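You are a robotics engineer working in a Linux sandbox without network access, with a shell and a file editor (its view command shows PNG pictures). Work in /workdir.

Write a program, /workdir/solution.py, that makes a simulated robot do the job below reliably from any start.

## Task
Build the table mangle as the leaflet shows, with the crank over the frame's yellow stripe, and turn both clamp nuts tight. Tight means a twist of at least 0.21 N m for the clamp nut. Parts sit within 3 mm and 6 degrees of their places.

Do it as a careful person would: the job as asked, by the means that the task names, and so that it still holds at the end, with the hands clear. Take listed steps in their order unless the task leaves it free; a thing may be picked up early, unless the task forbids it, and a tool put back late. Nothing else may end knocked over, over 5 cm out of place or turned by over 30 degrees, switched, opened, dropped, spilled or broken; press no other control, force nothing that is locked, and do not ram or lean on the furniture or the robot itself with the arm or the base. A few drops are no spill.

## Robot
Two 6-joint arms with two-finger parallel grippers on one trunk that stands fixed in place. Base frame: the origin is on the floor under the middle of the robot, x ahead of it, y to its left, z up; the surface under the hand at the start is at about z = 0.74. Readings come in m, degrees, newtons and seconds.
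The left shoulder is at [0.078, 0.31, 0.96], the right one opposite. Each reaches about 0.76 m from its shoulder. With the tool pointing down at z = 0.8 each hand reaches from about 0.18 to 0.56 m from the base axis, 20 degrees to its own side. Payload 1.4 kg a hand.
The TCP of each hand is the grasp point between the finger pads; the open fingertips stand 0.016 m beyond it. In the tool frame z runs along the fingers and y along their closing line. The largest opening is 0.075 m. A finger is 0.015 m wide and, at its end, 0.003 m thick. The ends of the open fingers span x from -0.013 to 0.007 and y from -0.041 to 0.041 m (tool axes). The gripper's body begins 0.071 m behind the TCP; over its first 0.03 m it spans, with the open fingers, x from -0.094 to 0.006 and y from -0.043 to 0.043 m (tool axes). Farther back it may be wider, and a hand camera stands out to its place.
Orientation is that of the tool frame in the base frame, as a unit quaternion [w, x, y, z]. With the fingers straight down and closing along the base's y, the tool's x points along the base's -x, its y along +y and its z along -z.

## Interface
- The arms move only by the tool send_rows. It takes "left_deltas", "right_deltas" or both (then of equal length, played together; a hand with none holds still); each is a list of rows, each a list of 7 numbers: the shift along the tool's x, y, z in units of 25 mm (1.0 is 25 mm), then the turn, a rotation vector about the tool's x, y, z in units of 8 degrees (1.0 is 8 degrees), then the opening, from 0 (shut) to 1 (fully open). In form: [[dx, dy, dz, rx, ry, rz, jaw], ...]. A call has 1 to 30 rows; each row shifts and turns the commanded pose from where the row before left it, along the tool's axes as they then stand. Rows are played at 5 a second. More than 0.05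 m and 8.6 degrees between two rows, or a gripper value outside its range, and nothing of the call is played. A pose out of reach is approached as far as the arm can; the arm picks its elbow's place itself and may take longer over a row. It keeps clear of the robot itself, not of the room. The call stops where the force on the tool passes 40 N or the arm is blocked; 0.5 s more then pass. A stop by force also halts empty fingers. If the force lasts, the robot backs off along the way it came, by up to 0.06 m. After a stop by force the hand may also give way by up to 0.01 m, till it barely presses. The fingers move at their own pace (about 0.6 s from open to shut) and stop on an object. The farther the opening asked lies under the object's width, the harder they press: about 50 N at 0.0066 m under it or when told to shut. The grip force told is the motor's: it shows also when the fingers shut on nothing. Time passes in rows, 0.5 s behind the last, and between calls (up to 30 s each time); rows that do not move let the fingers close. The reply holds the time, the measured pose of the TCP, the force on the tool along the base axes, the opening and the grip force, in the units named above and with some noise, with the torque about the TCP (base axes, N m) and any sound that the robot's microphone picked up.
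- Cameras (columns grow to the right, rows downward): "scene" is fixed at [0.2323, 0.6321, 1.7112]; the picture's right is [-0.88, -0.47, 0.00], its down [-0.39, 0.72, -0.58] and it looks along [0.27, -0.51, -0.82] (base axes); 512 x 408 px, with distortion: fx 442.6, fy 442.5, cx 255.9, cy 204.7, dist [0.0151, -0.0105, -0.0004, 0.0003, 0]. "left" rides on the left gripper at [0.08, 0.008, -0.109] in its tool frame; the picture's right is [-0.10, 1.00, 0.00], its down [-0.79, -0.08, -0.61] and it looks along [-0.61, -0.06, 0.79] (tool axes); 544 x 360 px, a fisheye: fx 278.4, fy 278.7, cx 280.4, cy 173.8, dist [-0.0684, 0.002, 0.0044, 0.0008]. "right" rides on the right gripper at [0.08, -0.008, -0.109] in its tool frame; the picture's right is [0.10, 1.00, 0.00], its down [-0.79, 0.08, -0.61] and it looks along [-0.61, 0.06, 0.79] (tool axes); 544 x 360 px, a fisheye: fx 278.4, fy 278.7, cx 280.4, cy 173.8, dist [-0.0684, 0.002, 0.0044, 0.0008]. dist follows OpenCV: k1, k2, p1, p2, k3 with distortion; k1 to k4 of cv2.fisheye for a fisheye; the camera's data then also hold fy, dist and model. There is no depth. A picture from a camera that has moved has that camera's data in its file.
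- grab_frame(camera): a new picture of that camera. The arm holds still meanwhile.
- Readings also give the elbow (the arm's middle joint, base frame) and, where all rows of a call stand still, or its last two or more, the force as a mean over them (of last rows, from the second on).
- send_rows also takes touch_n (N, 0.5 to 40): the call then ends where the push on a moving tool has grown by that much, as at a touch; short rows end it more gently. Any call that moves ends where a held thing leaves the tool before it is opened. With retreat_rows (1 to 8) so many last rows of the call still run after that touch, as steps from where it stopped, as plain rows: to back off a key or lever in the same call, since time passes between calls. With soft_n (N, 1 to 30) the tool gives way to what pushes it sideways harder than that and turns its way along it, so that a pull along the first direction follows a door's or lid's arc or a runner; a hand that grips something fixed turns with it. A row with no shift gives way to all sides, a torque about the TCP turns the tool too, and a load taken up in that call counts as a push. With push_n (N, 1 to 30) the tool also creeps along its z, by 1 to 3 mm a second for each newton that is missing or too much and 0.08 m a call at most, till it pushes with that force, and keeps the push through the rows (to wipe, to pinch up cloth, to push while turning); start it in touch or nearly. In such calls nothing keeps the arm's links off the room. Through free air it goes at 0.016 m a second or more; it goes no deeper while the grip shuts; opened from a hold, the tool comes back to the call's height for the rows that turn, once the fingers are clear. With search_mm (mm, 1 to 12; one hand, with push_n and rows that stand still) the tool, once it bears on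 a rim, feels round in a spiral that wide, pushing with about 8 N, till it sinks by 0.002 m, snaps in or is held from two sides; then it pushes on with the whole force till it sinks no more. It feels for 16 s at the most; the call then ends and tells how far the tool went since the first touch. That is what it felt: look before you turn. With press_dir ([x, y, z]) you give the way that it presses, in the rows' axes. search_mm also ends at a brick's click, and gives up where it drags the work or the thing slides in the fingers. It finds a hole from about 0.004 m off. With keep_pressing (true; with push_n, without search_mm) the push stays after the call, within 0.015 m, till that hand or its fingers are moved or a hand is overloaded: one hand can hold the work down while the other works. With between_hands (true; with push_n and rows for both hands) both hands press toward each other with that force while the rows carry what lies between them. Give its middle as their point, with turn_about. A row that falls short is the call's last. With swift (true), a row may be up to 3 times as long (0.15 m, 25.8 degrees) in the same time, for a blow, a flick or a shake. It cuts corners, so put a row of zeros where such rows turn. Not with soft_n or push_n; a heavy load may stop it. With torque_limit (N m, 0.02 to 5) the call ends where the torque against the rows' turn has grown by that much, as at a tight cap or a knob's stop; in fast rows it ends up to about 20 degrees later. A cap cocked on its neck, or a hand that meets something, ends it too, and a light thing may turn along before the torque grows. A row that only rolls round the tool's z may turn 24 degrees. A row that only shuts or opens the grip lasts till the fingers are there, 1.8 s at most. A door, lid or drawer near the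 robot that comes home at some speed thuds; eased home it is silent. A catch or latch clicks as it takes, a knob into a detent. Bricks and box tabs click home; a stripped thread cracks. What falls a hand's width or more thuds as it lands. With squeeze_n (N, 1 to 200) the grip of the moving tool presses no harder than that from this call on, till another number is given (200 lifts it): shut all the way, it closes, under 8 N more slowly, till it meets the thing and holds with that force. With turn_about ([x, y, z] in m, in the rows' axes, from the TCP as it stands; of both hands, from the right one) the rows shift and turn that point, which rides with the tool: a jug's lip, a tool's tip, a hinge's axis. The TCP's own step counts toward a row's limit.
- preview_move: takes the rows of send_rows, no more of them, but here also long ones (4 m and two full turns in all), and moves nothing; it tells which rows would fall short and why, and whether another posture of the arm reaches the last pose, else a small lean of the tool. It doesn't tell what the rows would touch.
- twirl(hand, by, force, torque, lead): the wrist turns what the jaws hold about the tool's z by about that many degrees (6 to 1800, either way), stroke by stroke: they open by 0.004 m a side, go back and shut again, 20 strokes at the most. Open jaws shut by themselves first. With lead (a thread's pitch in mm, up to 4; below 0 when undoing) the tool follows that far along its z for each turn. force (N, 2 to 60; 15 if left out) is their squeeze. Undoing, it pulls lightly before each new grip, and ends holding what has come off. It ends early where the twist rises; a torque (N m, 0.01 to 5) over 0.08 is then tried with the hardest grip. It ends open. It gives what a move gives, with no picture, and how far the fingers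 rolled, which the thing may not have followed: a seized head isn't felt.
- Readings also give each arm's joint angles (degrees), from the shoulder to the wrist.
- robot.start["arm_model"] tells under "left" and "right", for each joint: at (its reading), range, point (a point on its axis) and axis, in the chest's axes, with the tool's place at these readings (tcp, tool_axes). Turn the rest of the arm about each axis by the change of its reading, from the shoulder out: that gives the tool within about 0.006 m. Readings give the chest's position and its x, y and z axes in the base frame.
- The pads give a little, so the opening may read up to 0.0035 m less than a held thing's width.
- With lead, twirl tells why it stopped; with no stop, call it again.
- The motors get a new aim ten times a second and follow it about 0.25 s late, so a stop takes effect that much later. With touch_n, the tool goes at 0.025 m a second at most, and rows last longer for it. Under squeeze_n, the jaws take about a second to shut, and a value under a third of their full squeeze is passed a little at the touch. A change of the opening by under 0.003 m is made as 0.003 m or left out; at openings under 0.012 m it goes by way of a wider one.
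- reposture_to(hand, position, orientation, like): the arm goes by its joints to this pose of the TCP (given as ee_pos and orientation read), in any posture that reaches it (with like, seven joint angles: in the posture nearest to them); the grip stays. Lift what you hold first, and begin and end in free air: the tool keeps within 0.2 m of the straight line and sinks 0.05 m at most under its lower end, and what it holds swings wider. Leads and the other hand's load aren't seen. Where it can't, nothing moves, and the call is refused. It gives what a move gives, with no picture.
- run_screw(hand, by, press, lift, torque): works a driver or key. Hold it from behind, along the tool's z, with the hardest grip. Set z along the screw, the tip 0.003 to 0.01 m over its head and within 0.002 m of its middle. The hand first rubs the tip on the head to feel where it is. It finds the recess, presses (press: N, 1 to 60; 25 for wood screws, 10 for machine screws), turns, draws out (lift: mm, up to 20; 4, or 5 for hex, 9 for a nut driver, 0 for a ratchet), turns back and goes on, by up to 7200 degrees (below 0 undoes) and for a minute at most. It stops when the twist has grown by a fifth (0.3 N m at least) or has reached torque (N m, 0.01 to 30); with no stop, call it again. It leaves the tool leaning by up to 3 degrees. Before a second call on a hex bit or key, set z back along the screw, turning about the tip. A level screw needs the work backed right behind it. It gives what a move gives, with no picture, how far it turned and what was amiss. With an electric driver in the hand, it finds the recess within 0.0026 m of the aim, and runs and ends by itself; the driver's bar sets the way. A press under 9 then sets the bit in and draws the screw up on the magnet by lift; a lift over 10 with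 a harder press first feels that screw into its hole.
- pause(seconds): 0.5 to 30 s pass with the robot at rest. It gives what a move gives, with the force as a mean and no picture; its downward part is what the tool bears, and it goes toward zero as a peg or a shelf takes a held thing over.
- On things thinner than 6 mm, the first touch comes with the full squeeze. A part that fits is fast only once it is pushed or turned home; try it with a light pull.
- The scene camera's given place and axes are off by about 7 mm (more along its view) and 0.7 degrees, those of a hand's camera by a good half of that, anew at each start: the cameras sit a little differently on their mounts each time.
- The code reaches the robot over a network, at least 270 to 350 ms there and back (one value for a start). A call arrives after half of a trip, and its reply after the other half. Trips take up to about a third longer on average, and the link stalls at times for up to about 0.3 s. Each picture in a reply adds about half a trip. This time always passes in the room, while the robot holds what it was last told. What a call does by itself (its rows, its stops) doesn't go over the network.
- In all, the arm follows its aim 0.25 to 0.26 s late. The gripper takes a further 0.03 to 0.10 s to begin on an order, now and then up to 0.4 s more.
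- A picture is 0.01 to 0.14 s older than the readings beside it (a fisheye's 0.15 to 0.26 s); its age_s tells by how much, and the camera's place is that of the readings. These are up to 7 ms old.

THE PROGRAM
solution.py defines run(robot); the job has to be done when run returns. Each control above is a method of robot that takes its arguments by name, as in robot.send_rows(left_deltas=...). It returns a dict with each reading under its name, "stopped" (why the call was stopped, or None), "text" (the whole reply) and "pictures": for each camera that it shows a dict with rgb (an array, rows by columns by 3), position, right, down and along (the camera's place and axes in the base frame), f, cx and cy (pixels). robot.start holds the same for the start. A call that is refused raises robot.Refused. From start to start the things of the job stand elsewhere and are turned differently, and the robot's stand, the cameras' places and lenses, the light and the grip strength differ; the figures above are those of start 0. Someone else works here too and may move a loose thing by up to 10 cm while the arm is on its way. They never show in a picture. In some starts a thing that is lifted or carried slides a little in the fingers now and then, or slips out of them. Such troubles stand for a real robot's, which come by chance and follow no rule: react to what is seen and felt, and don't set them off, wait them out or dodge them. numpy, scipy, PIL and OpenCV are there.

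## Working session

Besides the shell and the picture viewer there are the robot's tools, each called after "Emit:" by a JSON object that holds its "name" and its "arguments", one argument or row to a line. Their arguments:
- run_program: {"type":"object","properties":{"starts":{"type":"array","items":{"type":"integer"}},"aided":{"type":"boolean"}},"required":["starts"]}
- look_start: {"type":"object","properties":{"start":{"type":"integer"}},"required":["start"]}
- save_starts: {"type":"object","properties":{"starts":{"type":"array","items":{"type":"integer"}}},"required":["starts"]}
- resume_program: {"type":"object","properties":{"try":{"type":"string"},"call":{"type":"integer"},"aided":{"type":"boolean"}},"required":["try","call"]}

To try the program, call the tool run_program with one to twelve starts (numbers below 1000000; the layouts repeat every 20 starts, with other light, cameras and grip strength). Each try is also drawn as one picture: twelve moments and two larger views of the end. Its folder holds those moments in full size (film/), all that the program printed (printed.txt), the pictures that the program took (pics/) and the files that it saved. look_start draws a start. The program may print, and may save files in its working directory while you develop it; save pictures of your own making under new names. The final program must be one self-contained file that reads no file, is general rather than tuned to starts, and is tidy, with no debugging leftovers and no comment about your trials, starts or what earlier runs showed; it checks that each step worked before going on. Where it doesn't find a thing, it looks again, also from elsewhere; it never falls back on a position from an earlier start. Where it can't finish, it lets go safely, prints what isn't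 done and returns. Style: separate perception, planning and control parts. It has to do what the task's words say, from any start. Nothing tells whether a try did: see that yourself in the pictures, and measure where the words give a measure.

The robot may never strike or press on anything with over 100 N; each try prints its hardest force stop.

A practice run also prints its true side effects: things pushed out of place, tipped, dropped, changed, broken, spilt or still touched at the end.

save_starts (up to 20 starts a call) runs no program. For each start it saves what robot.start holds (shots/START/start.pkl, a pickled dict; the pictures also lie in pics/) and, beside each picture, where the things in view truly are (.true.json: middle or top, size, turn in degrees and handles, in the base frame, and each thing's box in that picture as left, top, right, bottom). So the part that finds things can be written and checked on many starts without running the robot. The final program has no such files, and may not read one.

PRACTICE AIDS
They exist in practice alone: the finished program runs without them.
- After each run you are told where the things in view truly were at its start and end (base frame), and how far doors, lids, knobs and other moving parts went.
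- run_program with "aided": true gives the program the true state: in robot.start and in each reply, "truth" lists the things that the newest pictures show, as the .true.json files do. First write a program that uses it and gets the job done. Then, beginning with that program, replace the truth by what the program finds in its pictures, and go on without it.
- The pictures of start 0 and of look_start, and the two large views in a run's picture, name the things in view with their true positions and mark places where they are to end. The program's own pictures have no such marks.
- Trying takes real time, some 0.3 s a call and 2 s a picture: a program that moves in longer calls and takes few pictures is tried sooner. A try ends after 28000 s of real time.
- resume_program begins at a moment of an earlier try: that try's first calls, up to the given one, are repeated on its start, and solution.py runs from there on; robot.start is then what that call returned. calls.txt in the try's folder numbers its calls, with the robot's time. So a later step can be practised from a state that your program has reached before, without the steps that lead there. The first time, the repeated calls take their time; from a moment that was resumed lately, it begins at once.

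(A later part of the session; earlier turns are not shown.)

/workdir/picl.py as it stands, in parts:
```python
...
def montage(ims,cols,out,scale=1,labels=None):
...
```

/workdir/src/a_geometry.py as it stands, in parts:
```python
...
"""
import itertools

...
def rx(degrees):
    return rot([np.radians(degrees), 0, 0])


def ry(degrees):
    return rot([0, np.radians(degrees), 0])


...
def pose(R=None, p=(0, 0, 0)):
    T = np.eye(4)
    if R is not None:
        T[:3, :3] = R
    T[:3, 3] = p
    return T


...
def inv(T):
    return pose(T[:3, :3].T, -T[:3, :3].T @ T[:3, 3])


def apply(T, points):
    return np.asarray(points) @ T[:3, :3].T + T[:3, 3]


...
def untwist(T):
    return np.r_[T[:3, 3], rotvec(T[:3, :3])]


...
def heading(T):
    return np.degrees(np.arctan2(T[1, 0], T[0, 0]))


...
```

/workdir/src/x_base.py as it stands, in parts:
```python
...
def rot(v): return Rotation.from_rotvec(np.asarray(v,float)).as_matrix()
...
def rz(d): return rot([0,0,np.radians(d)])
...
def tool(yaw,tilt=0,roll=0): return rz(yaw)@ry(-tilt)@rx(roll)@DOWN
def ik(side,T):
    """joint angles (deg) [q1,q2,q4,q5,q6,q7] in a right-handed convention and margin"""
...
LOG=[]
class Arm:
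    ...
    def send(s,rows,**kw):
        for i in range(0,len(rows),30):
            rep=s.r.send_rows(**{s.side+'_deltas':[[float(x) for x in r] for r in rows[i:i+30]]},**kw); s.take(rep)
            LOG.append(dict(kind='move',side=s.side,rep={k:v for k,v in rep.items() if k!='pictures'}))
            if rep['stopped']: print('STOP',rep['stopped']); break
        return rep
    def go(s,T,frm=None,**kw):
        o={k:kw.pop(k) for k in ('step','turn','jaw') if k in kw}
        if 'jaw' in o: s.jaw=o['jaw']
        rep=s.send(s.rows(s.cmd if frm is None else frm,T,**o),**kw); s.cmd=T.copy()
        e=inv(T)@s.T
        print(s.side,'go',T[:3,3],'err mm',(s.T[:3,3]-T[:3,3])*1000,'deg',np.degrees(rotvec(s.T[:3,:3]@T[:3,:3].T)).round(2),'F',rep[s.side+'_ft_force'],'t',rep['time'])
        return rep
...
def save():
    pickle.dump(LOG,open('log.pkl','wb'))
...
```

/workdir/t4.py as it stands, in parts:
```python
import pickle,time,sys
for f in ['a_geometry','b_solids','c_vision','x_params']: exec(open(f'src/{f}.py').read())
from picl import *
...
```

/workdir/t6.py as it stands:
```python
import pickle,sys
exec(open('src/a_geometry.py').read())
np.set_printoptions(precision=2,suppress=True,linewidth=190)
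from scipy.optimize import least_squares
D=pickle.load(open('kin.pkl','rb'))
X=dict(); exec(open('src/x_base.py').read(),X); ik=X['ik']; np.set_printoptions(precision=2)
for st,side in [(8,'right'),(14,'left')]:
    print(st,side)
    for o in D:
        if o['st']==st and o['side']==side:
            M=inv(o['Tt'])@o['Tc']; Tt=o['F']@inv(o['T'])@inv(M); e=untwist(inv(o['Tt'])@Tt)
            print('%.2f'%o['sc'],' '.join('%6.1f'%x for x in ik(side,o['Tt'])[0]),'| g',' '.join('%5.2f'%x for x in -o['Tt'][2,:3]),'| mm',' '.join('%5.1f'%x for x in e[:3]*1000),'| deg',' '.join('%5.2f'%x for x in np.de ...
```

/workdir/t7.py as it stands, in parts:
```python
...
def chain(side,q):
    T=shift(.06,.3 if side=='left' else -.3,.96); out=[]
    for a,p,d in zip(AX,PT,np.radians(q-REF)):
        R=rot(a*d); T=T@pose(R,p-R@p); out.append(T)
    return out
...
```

```bash
cd /workdir; cat src/e3.py | head -30; cat > t9.py <<'E'
import pickle,numpy as np
exec(open('src/x_base.py').read().split('LOG=[]')[0])
exec(open('src/a_geometry.py').read())
exec(open('t7.py').read().split('\n',1)[1].split("if __name__")[0])
L=pickle.load(open('runs/005_start0/log.pkl','rb')); print(len(L),L[0].keys(),L[-1].keys())
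E
python t9.py
```

```text
def run(robot):
    a=Arm(robot,'right')
    import io,contextlib
    try:
      with contextlib.redirect_stdout(io.StringIO()) as f:
        T0=pose(tool(30,10),[0.36,-0.25,0.90])
        def go(T,**kw):
            a.go(T,**kw); LOG[-1]['cmd']=T.copy()
        go(T0); go(T0)
        for ax in range(3):
            for d in list(range(2,13,2))+list(range(10,-13,-2))+list(range(-10,1,2)):
                T=T0.copy(); T[ax,3]+=d*0.001; go(T)
        for ax in range(3):
            for d in [.5,1,1.5,2,2.5,2,1.5,1,.5,0,-.5,-1,-1.5,-2,-1,0]:
                w=np.zeros(3); w[ax]=np.radians(d); go(pose(rot(w)@T0[:3,:3],T0[:3,3]))
        rng=np.random.default_rng(0)
        for i in range(30):
            go(pose(rot(rng.normal(0,.05,3))@T0[:3,:3],T0[:3,3]+rng.normal(0,.015,3)))
        go(T0)
    finally: save()
153 dict_keys(['kind', 'side', 'rep', 'cmd']) dict_keys(['kind', 'side', 'rep', 'cmd'])
```

```bash
cd /workdir; cat >> t9.py <<'E'
def jacob(side,q):
    C=chain(side,q); p=fk(side,q)[:3,3]; a=[C[j][:3,:3]@AX[j] for j in range(6)]
    return np.array([np.r_[np.cross(a[j],p-apply(C[j],PT[j])),a[j]] for j in range(6)]).T
def tcp(rd,side):
    q=rd[side+'_orientation']; return pose(Rotation.from_quat([*q[1:],q[0]]).as_matrix(),rd[side+'_ee_pos'])
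D=[];Tq=[]
for e in L:
    r=e['rep']; q=ik('right',tcp(r,'right'))[0]; c=ik('right',e['cmd'])[0]
    D.append(np.radians(q-c)); Tq.append(jacob('right',q).T@np.r_[r['right_ft_force'],r['right_wrist_torque']])
D=np.array(D);Tq=np.array(Tq)
for j in range(6):
    p=np.polyfit(D[:,j],Tq[:,j],1); print(j,p,np.std(Tq[:,j]-np.polyval(p,D[:,j])),np.std(Tq[:,j]))
print(L[5]['rep']['text'])
E
python t9.py
```

```text
153 dict_keys(['kind', 'side', 'rep', 'cmd']) dict_keys(['kind', 'side', 'rep', 'cmd'])
0 [10.4774  0.0014] 0.1472138658992641 0.15573891194872275
1 [-8.3717  0.042 ] 0.18099021911451424 0.19664502467514672
2 [29.3597  0.0071] 0.2951509568081089 0.41077254232351834
3 [-9.9067  0.0422] 0.25726357134698896 0.26594832705037574
4 [-3.2912 -0.0099] 0.08257325625427227 0.08419903978637851
5 [ 2.0612 -0.0025] 0.03393737258782805 0.03628787502310737
time: 6.9
left_ee_pos: [0.276, 0.4447, 1.0171]
left_orientation: [0.001, -0.001, 1.0, 0.007]
left_ft_force: [0.5, -0.4, -0.3]
left_wrist_torque: [-0.04, -0.01, -0.01]
left_finger_gap: 0.075
left_grip_force: 0.0
left_joint angles: [-28.8, 5.6, 0.0, 90.3, 83.6, 90.6, -28.7]
left_elbow: [0.1001, 0.322, 1.2231]
right_ee_pos: [0.3642, -0.2499, 0.8995]
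right_orientation: [0.081, -0.259, 0.962, 0.022]
right_ft_force: [-1.0, 0.3, -0.8]
right_wrist_torque: [-0.01, -0.01, -0.01]
right_finger_gap: 0.075
right_grip_force: 0.0
right_joint angles: [10.4, 11.1, 0.0, 110.0, 49.9, 86.8, -19.4]
right_elbow: [0.129, -0.2871, 1.219]
right joints allow a turn about the tool's z of: [140.0, -100.0]
chest position: [0.0001, -0.0, 0.9598]
chest axes: [[1.0, 0.0, 0.0], [0.0, 1.0, 0.0], [0.0, 0.0, 1.0]]
```

```bash
cd /workdir; cat > src/e7.py <<'E'
def run(robot):
    import io,contextlib
    a=Arm(robot,'right')
    t=[x for x in robot.start['truth'] if 'frame' in x['name']][0]
    F=pose(rz(t['yaw']),[*t['centre'][:2],0.74])
    try:
      with contextlib.redirect_stdout(io.StringIO()) as f:
        G=pose(tool(t['yaw']+90,35),(F@[.1115,-.022,.135,1])[:3])
        a.go(G@pose(p=(0,0,-.08))); a.go(G); a.go(G,jaw=0.); a.go(G)
        rng=np.random.default_rng(0)
        for i in range(70):
            T=pose(rot(rng.normal(0,.05,3))@G[:3,:3],G[:3,3]+rng.normal(0,.012,3))
            a.go(T); a.send([[0]*7]*3); LOG[-1]['cmd']=T
        a.go(G); a.go(G,jaw=1.); a.go(G@pose(p=(0,0,-.08)))
    finally: save()
E
cat src/x_base.py src/e7.py > solution.py
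```

```text
(no output)
```

Emit:
{"name": "run_program", "arguments": {
  "starts": [5],
  "aided": true
}}

```text
start 5: the program ran to its end; ended at 194 s after 147 calls; force stops 0; side effects: none; picture: runs/009_start5/film.png
truly, at the start (base frame, m): mangle frame middle [0.516, -0.036, 0.836], turned -87.0 degrees; crank roller middle [0.475, 0.178, 0.759], turned 3.0 degrees; pressure roller middle [0.437, 0.264, 0.766], turned 3.0 degrees; drip pan middle [0.491, 0.427, 0.75], turned 41.0 degrees; mangle top bar middle [0.485, -0.244, 0.767], turned 176.0 degrees; bearing block middle [0.309, 0.082, 0.753], turned 46.0 degrees; feed board middle [0.567, -0.445, 0.758], turned -2.0 degrees; rubber spring middle [0.288, 0.183, 0.748], turned 129.0 degrees; bearing block middle [0.369, -0.04, 0.753], turned -92.0 degrees; feed board middle [0.569, -0.37, 0.758], turned -2.0 degrees; rubber spring middle [0.382, -0.111, 0.748], turned 63.0 degrees; clamp nut middle [0.32, -0.192, 0.747], turned -20.0 degrees; clamp nut middle [0.314, -0.124, 0.747], turned -176.0 degrees; roller rest middle [0.439, 0.229, 0.754], turned -87.0 degrees; ribbed board middle [0.57, -0.36, 0.747], turned -92.0 degrees
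truly, at the end (base frame, m): mangle frame middle [0.516, -0.036, 0.836], turned -87.0 degrees; crank roller middle [0.475, 0.178, 0.759], turned 3.0 degrees; pressure roller middle [0.437, 0.264, 0.766], turned 3.0 degrees; drip pan middle [0.491, 0.427, 0.75], turned 41.0 degrees; mangle top bar middle [0.485, -0.244, 0.767], turned 176.0 degrees; bearing block middle [0.309, 0.082, 0.753], turned 46.0 degrees; feed board middle [0.567, -0.445, 0.758], turned -2.0 degrees; rubber spring middle [0.288, 0.183, 0.748], turned 129.0 degrees; bearing block middle [0.369, -0.04, 0.753], turned -92.0 degrees; feed board middle [0.569, -0.37, 0.758], turned -2.0 degrees; rubber spring middle [0.382, -0.111, 0.748], turned 63.0 degrees; clamp nut middle [0.32, -0.192, 0.747], turned -20.0 degrees; clamp nut middle [0.314, -0.124, 0.747], turned -176.0 degrees; ribbed board middle [0.57, -0.36, 0.747], turned -92.0 degrees; roller rest middle [0.439, 0.229, 0.754], turned -87.0 degrees; leaflet middle [0.792, -0.093, 0.873], turned -94.0 degrees
```

```bash
cd /workdir; cat > t10.py <<'E'
exec(open('t9.py').read().split('D=[];')[0])
L=[e for e in pickle.load(open('runs/009_start5/log.pkl','rb')) if 'cmd' in e]
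D=[];Tq=[];Q=[]
for e in L:
    r=e['rep']; q=ik('right',tcp(r,'right'))[0]; c=ik('right',e['cmd'])[0]; Q.append(q)
    D.append(np.radians(q-c)); Tq.append(jacob('right',q).T@np.r_[r['right_mean force'],r['right_wrist_torque']])
D=np.array(D);Tq=np.array(Tq); Q=np.array(Q)
for j in range(6):
    p=np.polyfit(D[:,j],Tq[:,j],1); print(j,p,np.std(Tq[:,j]-np.polyval(p,D[:,j])).round(3),np.std(Tq[:,j]).round(3),np.degrees(D[:,j].std()).round(2),Q[:,j].std().round(2))
print(np.linalg.lstsq(np.c_[D,np.ones(len(D))],Tq,rcond=None)[0].round(1))
print(L[5]['rep']['text'])
print(np.std([tcp(e['rep'],'right')[:3,3] for e in L],0)*1000)
E
python t10.py
```

```text
153 dict_keys(['kind', 'side', 'rep', 'cmd']) dict_keys(['kind', 'side', 'rep', 'cmd'])
0 [70.7014  0.09  ] 0.21 1.251 1.0 0.78
1 [56.1362 -0.2712] 1.323 2.06 1.61 2.45
2 [58.9747 -0.0895] 0.481 1.284 1.16 4.92
3 [ 8.9245 -0.0705] 0.479 0.714 3.4 5.89
4 [8.4172 0.021 ] 0.117 0.34 2.18 1.78
5 [9.21   0.0042] 0.072 0.36 2.19 0.91
[[69.8  2.5  0.3  1.8  4.9  1. ]
 [ 0.4 55.3 14.5 -5.7  0.9 -0.2]
 [-5.7 57.1 62.3 20.5  1.4 -0.3]
 [ 0.3 -5.5  5.9  7.6  0.5  0. ]
 [ 0.6  0.4  1.6 -0.1  8.9 -1.1]
 [-0.  -2.8 -3.5 -0.6  0.1  9.2]
 [ 0.1 -0.2 -0.2 -0.  -0.   0. ]]
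time: 21.0
left_ee_pos: [0.2707, 0.0415, 0.9851]
left_orientation: [0.004, 0.002, 1.0, -0.001]
left_ft_force: [-0.1, -0.4, -0.7]
left_mean force: [-0.12, -0.27, -0.02]
left_wrist_torque: [-0.05, -0.01, 0.0]
left_finger_gap: 0.075
left_grip_force: 0.1
left_joint angles: [45.6, 19.8, 0.0, 80.0, 79.8, 90.2, 45.4]
left_elbow: [0.137, 0.2221, 1.2078]
right_ee_pos: [0.4941, -0.1408, 0.8752]
right_orientation: [0.283, -0.021, 0.959, 0.013]
right_ft_force: [-4.7, -3.6, -0.7]
right_mean force: [-4.22, -3.03, -0.47]
right_wrist_torque: [0.97, -0.24, 0.01]
right_finger_gap: 0.0139
right_grip_force: 51.9
right_joint angles: [22.1, 26.6, 0.0, 99.1, 22.8, 99.8, 16.8]
right_elbow: [0.1879, -0.2481, 1.1961]
right joints allow a turn about the tool's z of: [100.0, -130.0]
chest position: [0.0002, -0.0001, 0.9599]
chest axes: [[1.0, 0.0, 0.0001], [0.0, 1.0, 0.0001], [-0.0001, -0.0001, 1.0]]
[1.3643 2.0781 1.1414]
```

```bash
cd /workdir; cat > src/b_kinematics.py <<'E'
# ======================================================================================
# Kinematics of the arms (joint angles in degrees)
# ======================================================================================

SIDES = {"left": 1, "right": -1}
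DOWN = np.diag([-1.0, 1.0, -1.0])
JOINT_AXES = np.array([[0, 0, 1], [0, 1, 0], [0, 1, 0], [0, 1, 0], [1, 0, 0], [0, 0, 1]], float)
JOINT_POINTS = np.array([[0, 0, 0], [0.02, 0, 0], [0.02, 0, 0.264], [0.265, 0, 0.324],
                         [0.265, 0, 0.25], [0.265, 0, 0.2147]])
JOINT_REST = np.array([0, 0, 90, 90, 0, 0.0])
JOINT_LOW = np.array([-120, -88, 20, -88, -88, -118.0])
JOINT_HIGH = np.array([120, 118, 175, 88, 88, 118.0])
TOOL_AT_REST = pose(DOWN, (0.221, 0, 0.0837))
WRIST_IN_TOOL = np.array([-0.044, 0, -0.1663])
UPPER_ARM, FOREARM, FOREARM_BEND = 0.264, math.hypot(0.245, 0.06), math.atan2(0.06, 0.245)


def arm_base(side):
    return np.array([0.06, 0.3 * SIDES[side], 0.96])


def tool_axes(yaw, tilt=0.0, roll=0.0):
    """Fingers down with the camera behind them, then tilted forward and turned."""
    return rz(yaw) @ ry(-tilt) @ rx(roll) @ DOWN


def links(side, q):
    """How each of the six links is displaced from the posture of rest."""
    T, chain = pose(None, arm_base(side)), []
    for axis, point, angle in zip(JOINT_AXES, JOINT_POINTS, np.radians(q - JOINT_REST)):
        R = rot(axis * angle)
        T = T @ pose(R, point - R @ point)
        chain.append(T)
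    return np.array(chain)


def forward(side, q):
    return links(side, q)[-1] @ TOOL_AT_REST


def joint_twists(side, q, about=(0, 0, 0)):
    """Columns: the velocity of a point and the turn that each joint gives, per radian."""
    chain = links(side, q)
    axes = np.einsum("jab,jb->ja", chain[:, :3, :3], JOINT_AXES)
    points = np.einsum("jab,jb->ja", chain[:, :3, :3], JOINT_POINTS) + chain[:, :3, 3]
    return np.c_[np.cross(axes, np.asarray(about) - points), axes].T


def inverse(side, T):
    """Joint angles for a pose of the tool, or None if it is too far away."""
    x, y, z = T[:3, 3] + T[:3, :3] @ WRIST_IN_TOOL - arm_base(side)
    swing = math.degrees(math.atan2(y, x))
    R = rz(-swing) @ T[:3, :3]
    sway = math.degrees(math.asin(min(1.0, max(-1.0, R[1, 2]))))
    pitch = math.atan2(-R[0, 2], -R[2, 2])
    rest = (ry(math.degrees(pitch)) @ rx(sway)).T @ R @ DOWN
    out, up = math.hypot(x, y) - 0.02 + 0.074 * math.sin(pitch), z + 0.074 * math.cos(pitch)
    cosine = (out ** 2 + up ** 2 - UPPER_ARM ** 2 - FOREARM ** 2) / (2 * UPPER_ARM * FOREARM)
    if abs(cosine) > 1:
        return None
    bend = math.acos(cosine)
    shoulder = math.atan2(out, up) - math.atan2(FOREARM * math.sin(bend), UPPER_ARM + FOREARM * cosine)
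    elbow = bend + FOREARM_BEND
    return np.array([swing, *np.degrees([shoulder, elbow, math.pi + pitch - shoulder - elbow]),
                     sway, heading(rest)])


def joint_room(q):
    """Degrees left to the nearest end of a joint's range."""
    return -np.inf if q is None else min(np.min(q - JOINT_LOW), np.min(JOINT_HIGH - q))


E
sed -i 's/^import itertools$/import functools\nimport itertools\nimport math/' src/a_geometry.py
git mv 2>/dev/null; mv src/b_solids.py src/c_solids.py; mv src/c_vision.py src/e_vision.py; sed -i "s/'b_solids','c_vision'/'c_solids','e_vision'/" t4.py; mkdir -p old; mv src/e[1-7].py old/
cat > old/e8.py <<'E'
import pickle
np.set_printoptions(precision=2,suppress=True,linewidth=170)
BAND=np.array([.35,.55,.55,.4,.4,.4])
LOG=[]
class A:
    def __init__(s,robot,side):
        s.r=robot; s.side=side; s.take(robot.start); s.order=s.q.copy()
    def take(s,rep):
        o=rep[s.side+'_orientation']; s.T=pose(Rotation.from_quat([*o[1:],o[0]]).as_matrix(),rep[s.side+'_ee_pos']); s.q=inverse(s.side,s.T); s.rep=rep
    def send(s,orders,still=1):
        P=[forward(s.side,o) for o in [s.order,*orders]]
        rows=[[*(x[:3]/.025),*(np.degrees(x[3:])/8),1.] for x in (untwist(inv(a)@b) for a,b in zip(P,P[1:]))]+[[0]*6+[1.]]*still
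        q0=s.q; o0=s.order
        s.take(s.r.send_rows(**{s.side+'_deltas':[[float(x) for x in r] for r in rows]})); s.order=orders[-1]
        LOG.append(dict(q0=q0,q=s.q,o0=o0,o=s.order,t=s.rep['time'],j=s.rep[s.side+'_joint angles'],tag=s.tag))
def run(robot):
    a=A(robot,'right'); rng=np.random.default_rng(1)
    try:
        q=inverse('right',pose(tool_axes(40,10),[0.33,-0.25,0.92])); a.tag='go'
        a.send(list(np.linspace(a.order,q,12)[1:]))
        a.tag='ramp'
        for sgn,n in((1,14),(-1,28),(1,28)):
            for i in range(n): a.send([a.order+sgn*0.1],still=0)
        a.tag='wait'
        for i in range(3): a.send([a.order],still=4)
        a.tag='big'
        for i in range(24):
            t=q+rng.normal(0,1.5,6); a.send(list(np.linspace(a.order,t,3)[1:]),still=0); a.send([a.order],still=0)
        a.tag='dither'
        for i in range(12):
            t=q+rng.normal(0,1.5,6); o=list(np.linspace(a.order,t,3)[1:])
            o+=[t+BAND*k*(-1)**n for n,k in enumerate(np.linspace(2.2,.6,10))]+[t]
            a.send(o,still=0)
    finally: pickle.dump(LOG,open('log.pkl','wb'))
E
cat src/a_geometry.py src/b_kinematics.py old/e8.py > solution.py; python -c "
exec(open('solution.py').read())
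q=np.array([10,20,80,70,5,30.]); print(inverse('left',forward('left',q)))"
```

```text
[10. 20. 80. 70.  5. 30.]
```

Emit:
{"name": "run_program", "arguments": {
  "starts": [5,14],
  "aided": true
}}

```text
start 5: the program ran to its end; ended at 176 s after 134 calls; force stops 0; side effects: none; picture: runs/010_start5/film.png
truly, at the start (base frame, m): mangle frame middle [0.516, -0.036, 0.836], turned -87.0 degrees; crank roller middle [0.475, 0.178, 0.759], turned 3.0 degrees; pressure roller middle [0.437, 0.264, 0.766], turned 3.0 degrees; drip pan middle [0.491, 0.427, 0.75], turned 41.0 degrees; mangle top bar middle [0.485, -0.244, 0.767], turned 176.0 degrees; bearing block middle [0.309, 0.082, 0.753], turned 46.0 degrees; feed board middle [0.567, -0.445, 0.758], turned -2.0 degrees; rubber spring middle [0.288, 0.183, 0.748], turned 129.0 degrees; bearing block middle [0.369, -0.04, 0.753], turned -92.0 degrees; feed board middle [0.569, -0.37, 0.758], turned -2.0 degrees; rubber spring middle [0.382, -0.111, 0.748], turned 63.0 degrees; clamp nut middle [0.32, -0.192, 0.747], turned -20.0 degrees; clamp nut middle [0.314, -0.124, 0.747], turned -176.0 degrees; roller rest middle [0.439, 0.229, 0.754], turned -87.0 degrees; ribbed board middle [0.57, -0.36, 0.747], turned -92.0 degrees
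truly, at the end (base frame, m): mangle frame middle [0.516, -0.036, 0.836], turned -87.0 degrees; crank roller middle [0.475, 0.178, 0.759], turned 3.0 degrees; pressure roller middle [0.437, 0.264, 0.766], turned 3.0 degrees; drip pan middle [0.491, 0.427, 0.75], turned 41.0 degrees; mangle top bar middle [0.485, -0.244, 0.767], turned 176.0 degrees; bearing block middle [0.309, 0.082, 0.753], turned 46.0 degrees; feed board middle [0.567, -0.445, 0.758], turned -2.0 degrees; rubber spring middle [0.288, 0.183, 0.748], turned 129.0 degrees; bearing block middle [0.369, -0.04, 0.753], turned -92.0 degrees; feed board middle [0.569, -0.37, 0.758], turned -2.0 degrees; rubber spring middle [0.382, -0.111, 0.748], turned 63.0 degrees; clamp nut middle [0.32, -0.192, 0.747], turned -20.0 degrees; clamp nut middle [0.314, -0.124, 0.747], turned -176.0 degrees; ribbed board middle [0.57, -0.36, 0.747], turned -92.0 degrees; roller rest middle [0.439, 0.229, 0.754], turned -87.0 degrees

start 14: the program ran to its end; ended at 175 s after 134 calls; force stops 0; side effects: none; picture: runs/010_start14/film.png
truly, at the start (base frame, m): mangle frame middle [0.549, -0.046, 0.836], turned -88.0 degrees; crank roller middle [0.426, 0.171, 0.759], turned 1.0 degrees; pressure roller middle [0.392, 0.258, 0.766], turned 1.0 degrees; drip pan middle [0.426, 0.4, 0.75], turned -19.0 degrees; mangle top bar middle [0.442, -0.293, 0.768], turned 15.0 degrees; bearing block middle [0.307, 0.066, 0.753], turned -72.0 degrees; feed board middle [0.483, -0.448, 0.758], turned 15.0 degrees; rubber spring middle [0.363, -0.091, 0.748], turned -49.0 degrees; bearing block middle [0.375, 0.03, 0.753], turned -3.0 degrees; feed board middle [0.464, -0.375, 0.758], turned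 15.0 degrees; rubber spring middle [0.396, -0.169, 0.748], turned 159.0 degrees; clamp nut middle [0.311, -0.075, 0.747], turned -30.0 degrees; clamp nut middle [0.421, -0.055, 0.747], turned -46.0 degrees; roller rest middle [0.393, 0.223, 0.754], turned -89.0 degrees; ribbed board middle [0.461, -0.366, 0.747], turned -75.0 degrees
truly, at the end (base frame, m): mangle frame middle [0.549, -0.046, 0.836], turned -88.0 degrees; crank roller middle [0.426, 0.171, 0.759], turned 1.0 degrees; pressure roller middle [0.392, 0.258, 0.766], turned 1.0 degrees; drip pan middle [0.426, 0.4, 0.75], turned -19.0 degrees; mangle top bar middle [0.442, -0.293, 0.768], turned 15.0 degrees; bearing block middle [0.307, 0.066, 0.753], turned -72.0 degrees; feed board middle [0.483, -0.448, 0.758], turned 15.0 degrees; rubber spring middle [0.363, -0.091, 0.748], turned -49.0 degrees; bearing block middle [0.375, 0.03, 0.753], turned -3.0 degrees; feed board middle [0.464, -0.375, 0.758], turned 15.0 degrees; rubber spring middle [0.396, -0.169, 0.748], turned 159.0 degrees; clamp nut middle [0.311, -0.075, 0.747], turned -30.0 degrees; clamp nut middle [0.421, -0.055, 0.747], turned -46.0 degrees; ribbed board middle [0.461, -0.366, 0.747], turned -75.0 degrees; roller rest middle [0.393, 0.223, 0.754], turned -89.0 degrees
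```

```bash
cd /workdir; cat > plot.py <<'E'
import numpy as np,cv2
COL=[(220,30,30),(30,140,30),(30,60,220),(200,140,0),(160,0,200),(0,160,180),(0,0,0)]
def plot(series,w=520,h=300,title='',dots=True,line=True):
    im=np.full((h,w,3),255,np.uint8)
    S=[(np.arange(len(s)),np.array(s)) if np.ndim(s)==1 else (np.array(s[0]),np.array(s[1])) for s in series]
    X=np.concatenate([s[0] for s in S]);Y=np.concatenate([s[1] for s in S])
    x0,x1,y0,y1=X.min(),X.max()+1e-9,Y.min(),Y.max()+1e-9
    f=lambda x,y:(int(45+(x-x0)/(x1-x0)*(w-55)),int(h-22-(y-y0)/(y1-y0)*(h-42)))
    def ticks(a,b):
        st=10**np.floor(np.log10((b-a)/3)); st*=1 if (b-a)/st<8 else 2 if (b-a)/st<16 else 5
        return np.arange(np.ceil(a/st)*st,b,st)
    for y in ticks(y0,y1): cv2.line(im,f(x0,y),f(x1,y),(220,220,220)); cv2.putText(im,f'{round(y,6):g}',(2,f(x0,y)[1]+4),0,.38,(0,0,0))
    for x in ticks(x0,x1): cv2.line(im,f(x,y0),f(x,y1),(220,220,220)); cv2.putText(im,f'{round(x,6):g}',(f(x,y0)[0]-8,h-6),0,.38,(0,0,0))
    for k,(x,y) in enumerate(S):
        P=np.array([f(a,b) for a,b in zip(x,y)])
        if line: cv2.polylines(im,[P],False,COL[k%7],1,cv2.LINE_AA)
        if dots:
            for p in P: cv2.circle(im,tuple(p.tolist()),2,COL[k%7],-1)
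    cv2.putText(im,title,(50,13),0,.45,(0,0,0)); return im
E
cat > t11.py <<'E'
import pickle; from plot import *; from picl import montage
ims=[]
LL=[pickle.load(open(f'runs/010_start{s}/log.pkl','rb')) for s in(5,14)]
for j in range(6): ims.append(plot([[(e['o']-e['q'])[j] for e in L] for L in LL],w=800,h=260,title=f'order-q joint {j}'))
montage(ims,2,'v/a.png')
print(np.diff([e['t'] for e in LL[0]])[:6])
E
python t11.py
```

```text
[1.  1.  1.  1.  1.1 1. ]
```

View /workdir/v/a.png

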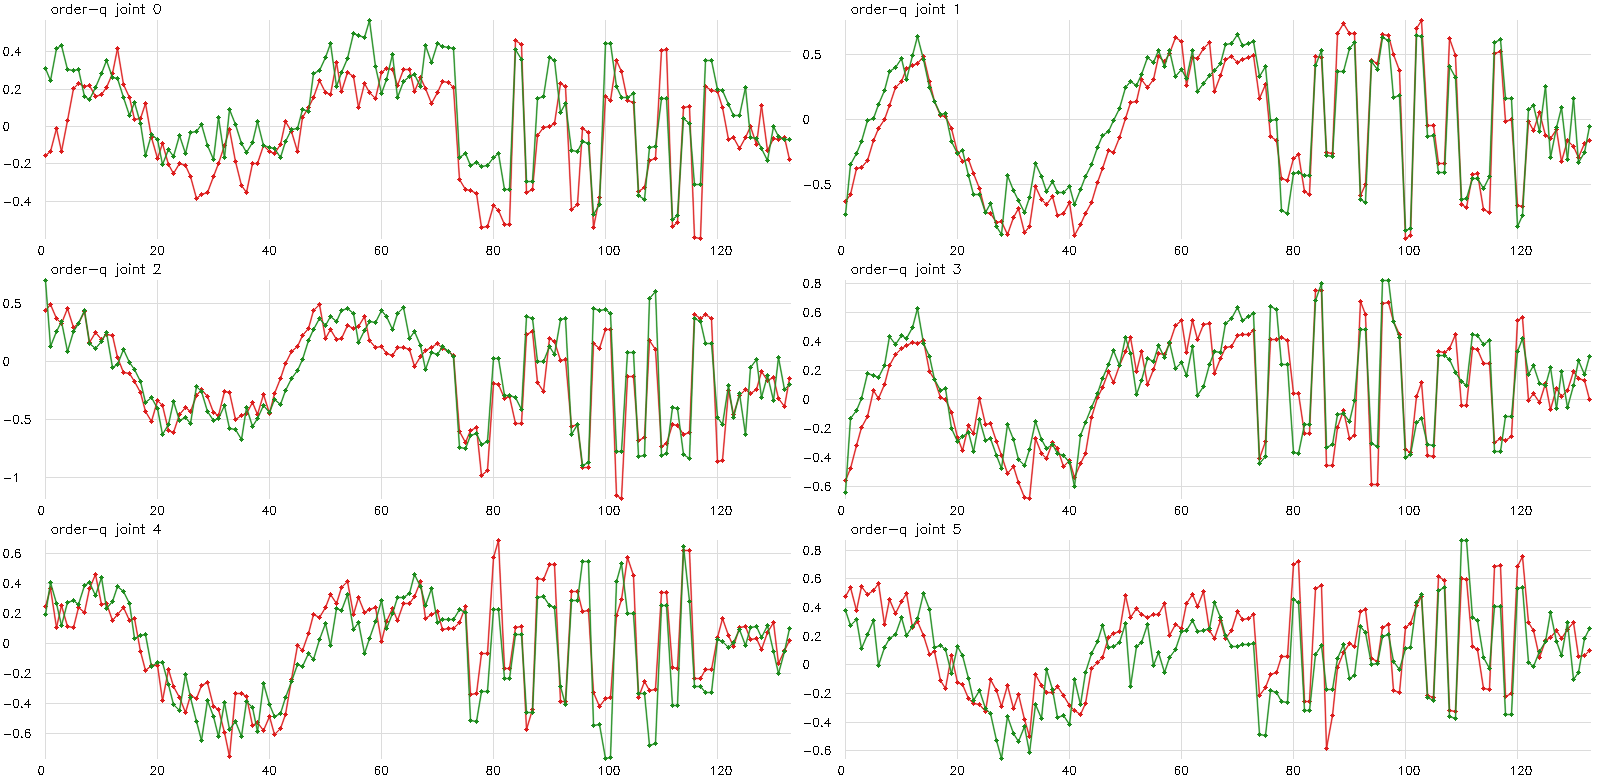

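```bash
cd /workdir; cat > t11.py <<'E'
import pickle; from plot import *; from picl import montage
exec(open('src/a_geometry.py').read()); exec(open('src/b_kinematics.py').read())
ims=[]
LL=[pickle.load(open(f'runs/010_start{s}/log.pkl','rb')) for s in(5,14)]
for L in LL:
    R=[e for e in L if e['tag']=='ramp']
    P=np.array([forward('right',e['q'])[:3,3] for e in R]); O=np.array([forward('right',e['o'])[:3,3] for e in R])
    ims.append(plot(list((np.diff(P,axis=0)*1000).T),w=800,h=300,title='step mm'))
    J=np.array([e['j'] for e in R])[:,[0,1,3,4,5,6]]
    ims.append(plot(list((J-J[0]+np.arange(6)*.7).T),w=800,h=300,title='joint readings'))
    D=[e for e in L if e['tag']=='dither']
    E=np.array([(forward('right',e['q'])-forward('right',e['o']))[:3,3] for e in D])*1000; print(E.mean(0),E.std(0))
    print((np.diff(O,axis=0)*1000)[0])
montage(ims,2,'v/a.png')
E
python t11.py
```

```text
[-1.26245087  0.10948743 -1.70580804] [0.59248464 0.30275355 0.49080167]
[-1.10686356  0.4804214  -0.86926271]
[-0.68745087 -0.04051257 -1.28080804] [0.88493247 0.62601501 0.55838311]
[-1.10686356  0.4804214  -0.86926271]
```

View /workdir/v/a.png

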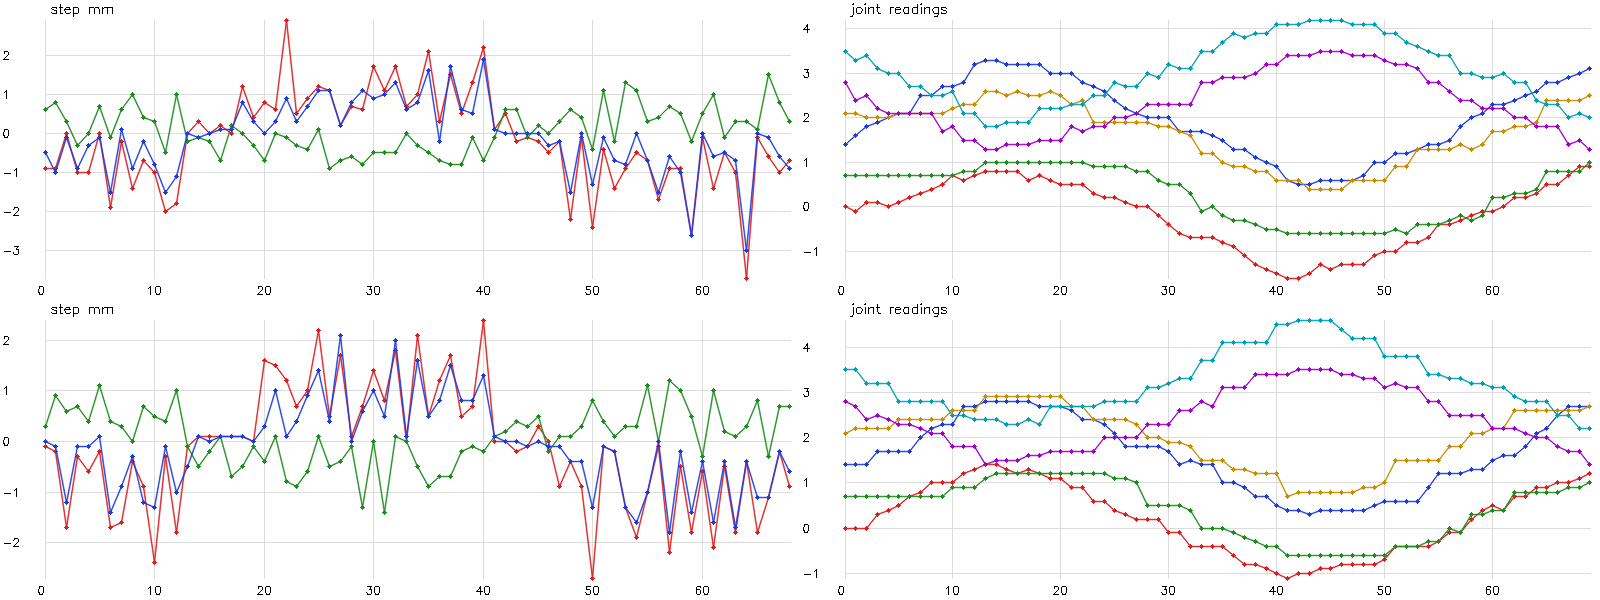

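```bash
cd /workdir; python - <<'E'
s=open('old/e8.py').read().split('def run')[0]
s+='''def run(robot):
    a=A(robot,'right'); rng=np.random.default_rng(1)
    try:
        q=inverse('right',pose(tool_axes(60,10),[0.40,-0.15,0.96])); a.tag='go'
        a.send(list(np.linspace(a.order,q,12)[1:]))
        alt=lambda A0,A1,n,p=1:[BAND*k*(-1)**(i//p) for i,k in enumerate(np.linspace(A0,A1,n))]
        V=dict(v1=alt(2.2,.6,10),v2=alt(2.2,.6,20),v3=alt(3,1,20),v4=alt(1.6,.4,20),v5=alt(1.5,.5,24,2),v6=alt(4,0,26),v7=alt(1.2,0.8,8),v8=alt(3,0,8))
        for i in range(14):
          for k,v in V.items():
            a.tag=k; t=q+rng.normal(0,.4,6)
            a.send([t+d for d in v]+[t],still=0)
    finally: pickle.dump(LOG,open('log.pkl','wb'))
'''
open('old/e9.py','w').write(s)
E
cat src/a_geometry.py src/b_kinematics.py old/e9.py > solution.py
```

```text
(no output)
```

Emit:
{"name": "run_program", "arguments": {
  "starts": [5,14],
  "aided": true
}}

```text
start 5: the program crashed; ended at 12 s after 4 calls; force stops 0; side effects: none; picture: runs/011_start5/film.png
truly, at the start (base frame, m): mangle frame middle [0.516, -0.036, 0.836], turned -87.0 degrees; crank roller middle [0.475, 0.178, 0.759], turned 3.0 degrees; pressure roller middle [0.437, 0.264, 0.766], turned 3.0 degrees; drip pan middle [0.491, 0.427, 0.75], turned 41.0 degrees; mangle top bar middle [0.485, -0.244, 0.767], turned 176.0 degrees; bearing block middle [0.309, 0.082, 0.753], turned 46.0 degrees; feed board middle [0.567, -0.445, 0.758], turned -2.0 degrees; rubber spring middle [0.288, 0.183, 0.748], turned 129.0 degrees; bearing block middle [0.369, -0.04, 0.753], turned -92.0 degrees; feed board middle [0.569, -0.37, 0.758], turned -2.0 degrees; rubber spring middle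 [0.382, -0.111, 0.748], turned 63.0 degrees; clamp nut middle [0.32, -0.192, 0.747], turned -20.0 degrees; clamp nut middle [0.314, -0.124, 0.747], turned -176.0 degrees; roller rest middle [0.439, 0.229, 0.754], turned -87.0 degrees; ribbed board middle [0.57, -0.36, 0.747], turned -92.0 degrees
truly, at the end (base frame, m): mangle frame middle [0.516, -0.036, 0.836], turned -87.0 degrees; crank roller middle [0.475, 0.178, 0.759], turned 3.0 degrees; pressure roller middle [0.437, 0.264, 0.766], turned 3.0 degrees; drip pan middle [0.491, 0.427, 0.75], turned 41.0 degrees; mangle top bar middle [0.485, -0.244, 0.767], turned 176.0 degrees; bearing block middle [0.309, 0.082, 0.753], turned 46.0 degrees; feed board middle [0.567, -0.445, 0.758], turned -2.0 degrees; rubber spring middle [0.288, 0.183, 0.748], turned 129.0 degrees; bearing block middle [0.369, -0.04, 0.753], turned -92.0 degrees; feed board middle [0.569, -0.37, 0.758], turned -2.0 degrees; rubber spring middle [0.382, -0.111, 0.748], turned 63.0 degrees; clamp nut middle [0.32, -0.192, 0.747], turned -20.0 degrees; clamp nut middle [0.314, -0.124, 0.747], turned -176.0 degrees; ribbed board middle [0.57, -0.36, 0.747], turned -92.0 degrees; roller rest middle [0.439, 0.229, 0.754], turned -87.0 degrees; leaflet middle [0.792, -0.093, 0.873], turned -94.0 degrees
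Traceback (most recent call last):
  File "solution.py", line 192, in run
    a.send([t+d for d in v]+[t],still=0)
    ~~~~~~^^^^^^^^^^^^^^^^^^^^^^^^^^^^^^
  File "solution.py", line 180, in send
    s.take(s.r.send_rows(**{s.side+'_deltas':[[float(x) for x in r] for r in rows]})); s.order=orders[-1]
           ~~~~~~~~~~~~~^^^^^^^^^^^^^^^^^^^^^^^^^^^^^^^^^^^^^^^^^^^^^^^^^^^^^^^^^^^^
Refused: row 2 steps farther than a row can; nothing moved

start 14: the program crashed; ended at 12 s after 4 calls; force stops 0; side effects: none; picture: runs/011_start14/film.png
truly, at the start (base frame, m): mangle frame middle [0.549, -0.046, 0.836], turned -88.0 degrees; crank roller middle [0.426, 0.171, 0.759], turned 1.0 degrees; pressure roller middle [0.392, 0.258, 0.766], turned 1.0 degrees; drip pan middle [0.426, 0.4, 0.75], turned -19.0 degrees; mangle top bar middle [0.442, -0.293, 0.768], turned 15.0 degrees; bearing block middle [0.307, 0.066, 0.753], turned -72.0 degrees; feed board middle [0.483, -0.448, 0.758], turned 15.0 degrees; rubber spring middle [0.363, -0.091, 0.748], turned -49.0 degrees; bearing block middle [0.375, 0.03, 0.753], turned -3.0 degrees; feed board middle [0.464, -0.375, 0.758], turned 15.0 degrees; rubber spring middle [0.396, -0.169, 0.748], turned 159.0 degrees; clamp nut middle [0.311, -0.075, 0.747], turned -30.0 degrees; clamp nut middle [0.421, -0.055, 0.747], turned -46.0 degrees; roller rest middle [0.393, 0.223, 0.754], turned -89.0 degrees; ribbed board middle [0.461, -0.366, 0.747], turned -75.0 degrees
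truly, at the end (base frame, m): mangle frame middle [0.549, -0.046, 0.836], turned -88.0 degrees; crank roller middle [0.426, 0.171, 0.759], turned 1.0 degrees; pressure roller middle [0.392, 0.258, 0.766], turned 1.0 degrees; drip pan middle [0.426, 0.4, 0.75], turned -19.0 degrees; mangle top bar middle [0.442, -0.293, 0.768], turned 15.0 degrees; bearing block middle [0.307, 0.066, 0.753], turned -72.0 degrees; feed board middle [0.483, -0.448, 0.758], turned 15.0 degrees; rubber spring middle [0.363, -0.091, 0.748], turned -49.0 degrees; bearing block middle [0.375, 0.03, 0.753], turned -3.0 degrees; feed board middle [0.464, -0.375, 0.758], turned 15.0 degrees; rubber spring middle [0.396, -0.169, 0.748], turned 159.0 degrees; clamp nut middle [0.311, -0.075, 0.747], turned -30.0 degrees; clamp nut middle [0.421, -0.055, 0.747], turned -46.0 degrees; roller rest middle [0.393, 0.223, 0.754], turned -89.0 degrees; ribbed board middle [0.461, -0.366, 0.747], turned -75.0 degrees
Traceback (most recent call last):
  File "solution.py", line 192, in run
    a.send([t+d for d in v]+[t],still=0)
    ~~~~~~^^^^^^^^^^^^^^^^^^^^^^^^^^^^^^
  File "solution.py", line 180, in send
    s.take(s.r.send_rows(**{s.side+'_deltas':[[float(x) for x in r] for r in rows]})); s.order=orders[-1]
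           ~~~~~~~~~~~~~^^^^^^^^^^^^^^^^^^^^^^^^^^^^^^^^^^^^^^^^^^^^^^^^^^^^^^^^^^^^
Refused: row 2 steps farther than a row can; nothing moved
```

```bash
cd /workdir; sed -i 's/\[BAND\*k\*(-1)/[BAND*np.array([1,1,-1,1,-1,1])*k*(-1)/' old/e9.py; cat src/a_geometry.py src/b_kinematics.py old/e9.py > solution.py
```

```text
(no output)
```

Emit:
{"name": "run_program", "arguments": {
  "starts": [5],
  "aided": true
}}

```text
start 5: the program ran to its end; ended at 500 s after 113 calls; force stops 0; side effects: none; picture: runs/012_start5/film.png
truly, at the start (base frame, m): mangle frame middle [0.516, -0.036, 0.836], turned -87.0 degrees; crank roller middle [0.475, 0.178, 0.759], turned 3.0 degrees; pressure roller middle [0.437, 0.264, 0.766], turned 3.0 degrees; drip pan middle [0.491, 0.427, 0.75], turned 41.0 degrees; mangle top bar middle [0.485, -0.244, 0.767], turned 176.0 degrees; bearing block middle [0.309, 0.082, 0.753], turned 46.0 degrees; feed board middle [0.567, -0.445, 0.758], turned -2.0 degrees; rubber spring middle [0.288, 0.183, 0.748], turned 129.0 degrees; bearing block middle [0.369, -0.04, 0.753], turned -92.0 degrees; feed board middle [0.569, -0.37, 0.758], turned -2.0 degrees; rubber spring middle [0.382, -0.111, 0.748], turned 63.0 degrees; clamp nut middle [0.32, -0.192, 0.747], turned -20.0 degrees; clamp nut middle [0.314, -0.124, 0.747], turned -176.0 degrees; roller rest middle [0.439, 0.229, 0.754], turned -87.0 degrees; ribbed board middle [0.57, -0.36, 0.747], turned -92.0 degrees
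truly, at the end (base frame, m): mangle frame middle [0.516, -0.036, 0.836], turned -87.0 degrees; crank roller middle [0.475, 0.178, 0.759], turned 3.0 degrees; pressure roller middle [0.437, 0.264, 0.766], turned 3.0 degrees; drip pan middle [0.491, 0.427, 0.75], turned 41.0 degrees; mangle top bar middle [0.485, -0.244, 0.767], turned 176.0 degrees; bearing block middle [0.309, 0.082, 0.753], turned 46.0 degrees; feed board middle [0.567, -0.445, 0.758], turned -2.0 degrees; rubber spring middle [0.288, 0.183, 0.748], turned 129.0 degrees; bearing block middle [0.369, -0.04, 0.753], turned -92.0 degrees; feed board middle [0.569, -0.37, 0.758], turned -2.0 degrees; rubber spring middle [0.382, -0.111, 0.748], turned 63.0 degrees; clamp nut middle [0.32, -0.192, 0.747], turned -20.0 degrees; clamp nut middle [0.314, -0.124, 0.747], turned -176.0 degrees; ribbed board middle [0.57, -0.36, 0.747], turned -92.0 degrees; roller rest middle [0.439, 0.229, 0.754], turned -87.0 degrees; leaflet middle [0.792, -0.093, 0.873], turned -94.0 degrees
```

```bash
cd /workdir; cat > t11.py <<'E'
import pickle
exec(open('src/a_geometry.py').read()); exec(open('src/b_kinematics.py').read())
np.set_printoptions(precision=2,suppress=True,linewidth=170)
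L=pickle.load(open(f'runs/012_start5/log.pkl','rb'))
for k in sorted({e['tag'] for e in L})[1:]:
    D=[e for e in L if e['tag']==k]
    E=np.array([(forward('right',e['q'])-forward('right',e['o']))[:3,3] for e in D])*1000; Q=np.array([e['q']-e['o'] for e in D]); print(k,E.mean(0),E.std(0),Q.mean(0),Q.std(0))
E
python t11.py
```

```text
v1 [ 0.2   0.74 -1.14] [0.74 0.94 1.12] [ 0.03  0.5  -0.44  0.32  0.13 -0.02] [0.09 0.35 0.47 0.31 0.12 0.08]
v2 [ 0.44  0.6  -0.67] [0.64 0.71 1.04] [ 0.01  0.44 -0.46  0.3   0.11 -0.02] [0.05 0.27 0.44 0.29 0.12 0.11]
v3 [ 0.57  0.28 -0.75] [0.68 0.71 0.63] [-0.08  0.5  -0.53  0.38  0.2   0.08] [0.06 0.24 0.43 0.29 0.14 0.08]
v4 [ 0.53  0.31 -0.73] [0.73 0.65 1.07] [-0.04  0.48 -0.51  0.37  0.13  0.06] [0.06 0.26 0.42 0.32 0.11 0.1 ]
v5 [ 0.39  0.63 -0.9 ] [0.67 0.78 1.15] [-0.03  0.48 -0.48  0.33  0.21 -0.02] [0.06 0.2  0.42 0.29 0.13 0.1 ]
v6 [ 0.43  0.49 -0.61] [0.53 0.61 0.72] [-0.02  0.45 -0.5   0.36  0.15  0.04] [0.04 0.24 0.46 0.33 0.13 0.08]
v7 [ 0.66  0.36 -1.17] [0.82 1.03 1.7 ] [-0.08  0.55 -0.5   0.33  0.2   0.06] [0.11 0.37 0.51 0.37 0.1  0.1 ]
v8 [ 0.32  0.73 -0.63] [0.74 0.82 1.51] [ 0.01  0.45 -0.49  0.35  0.15  0.  ] [0.07 0.22 0.45 0.28 0.15 0.1 ]
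```

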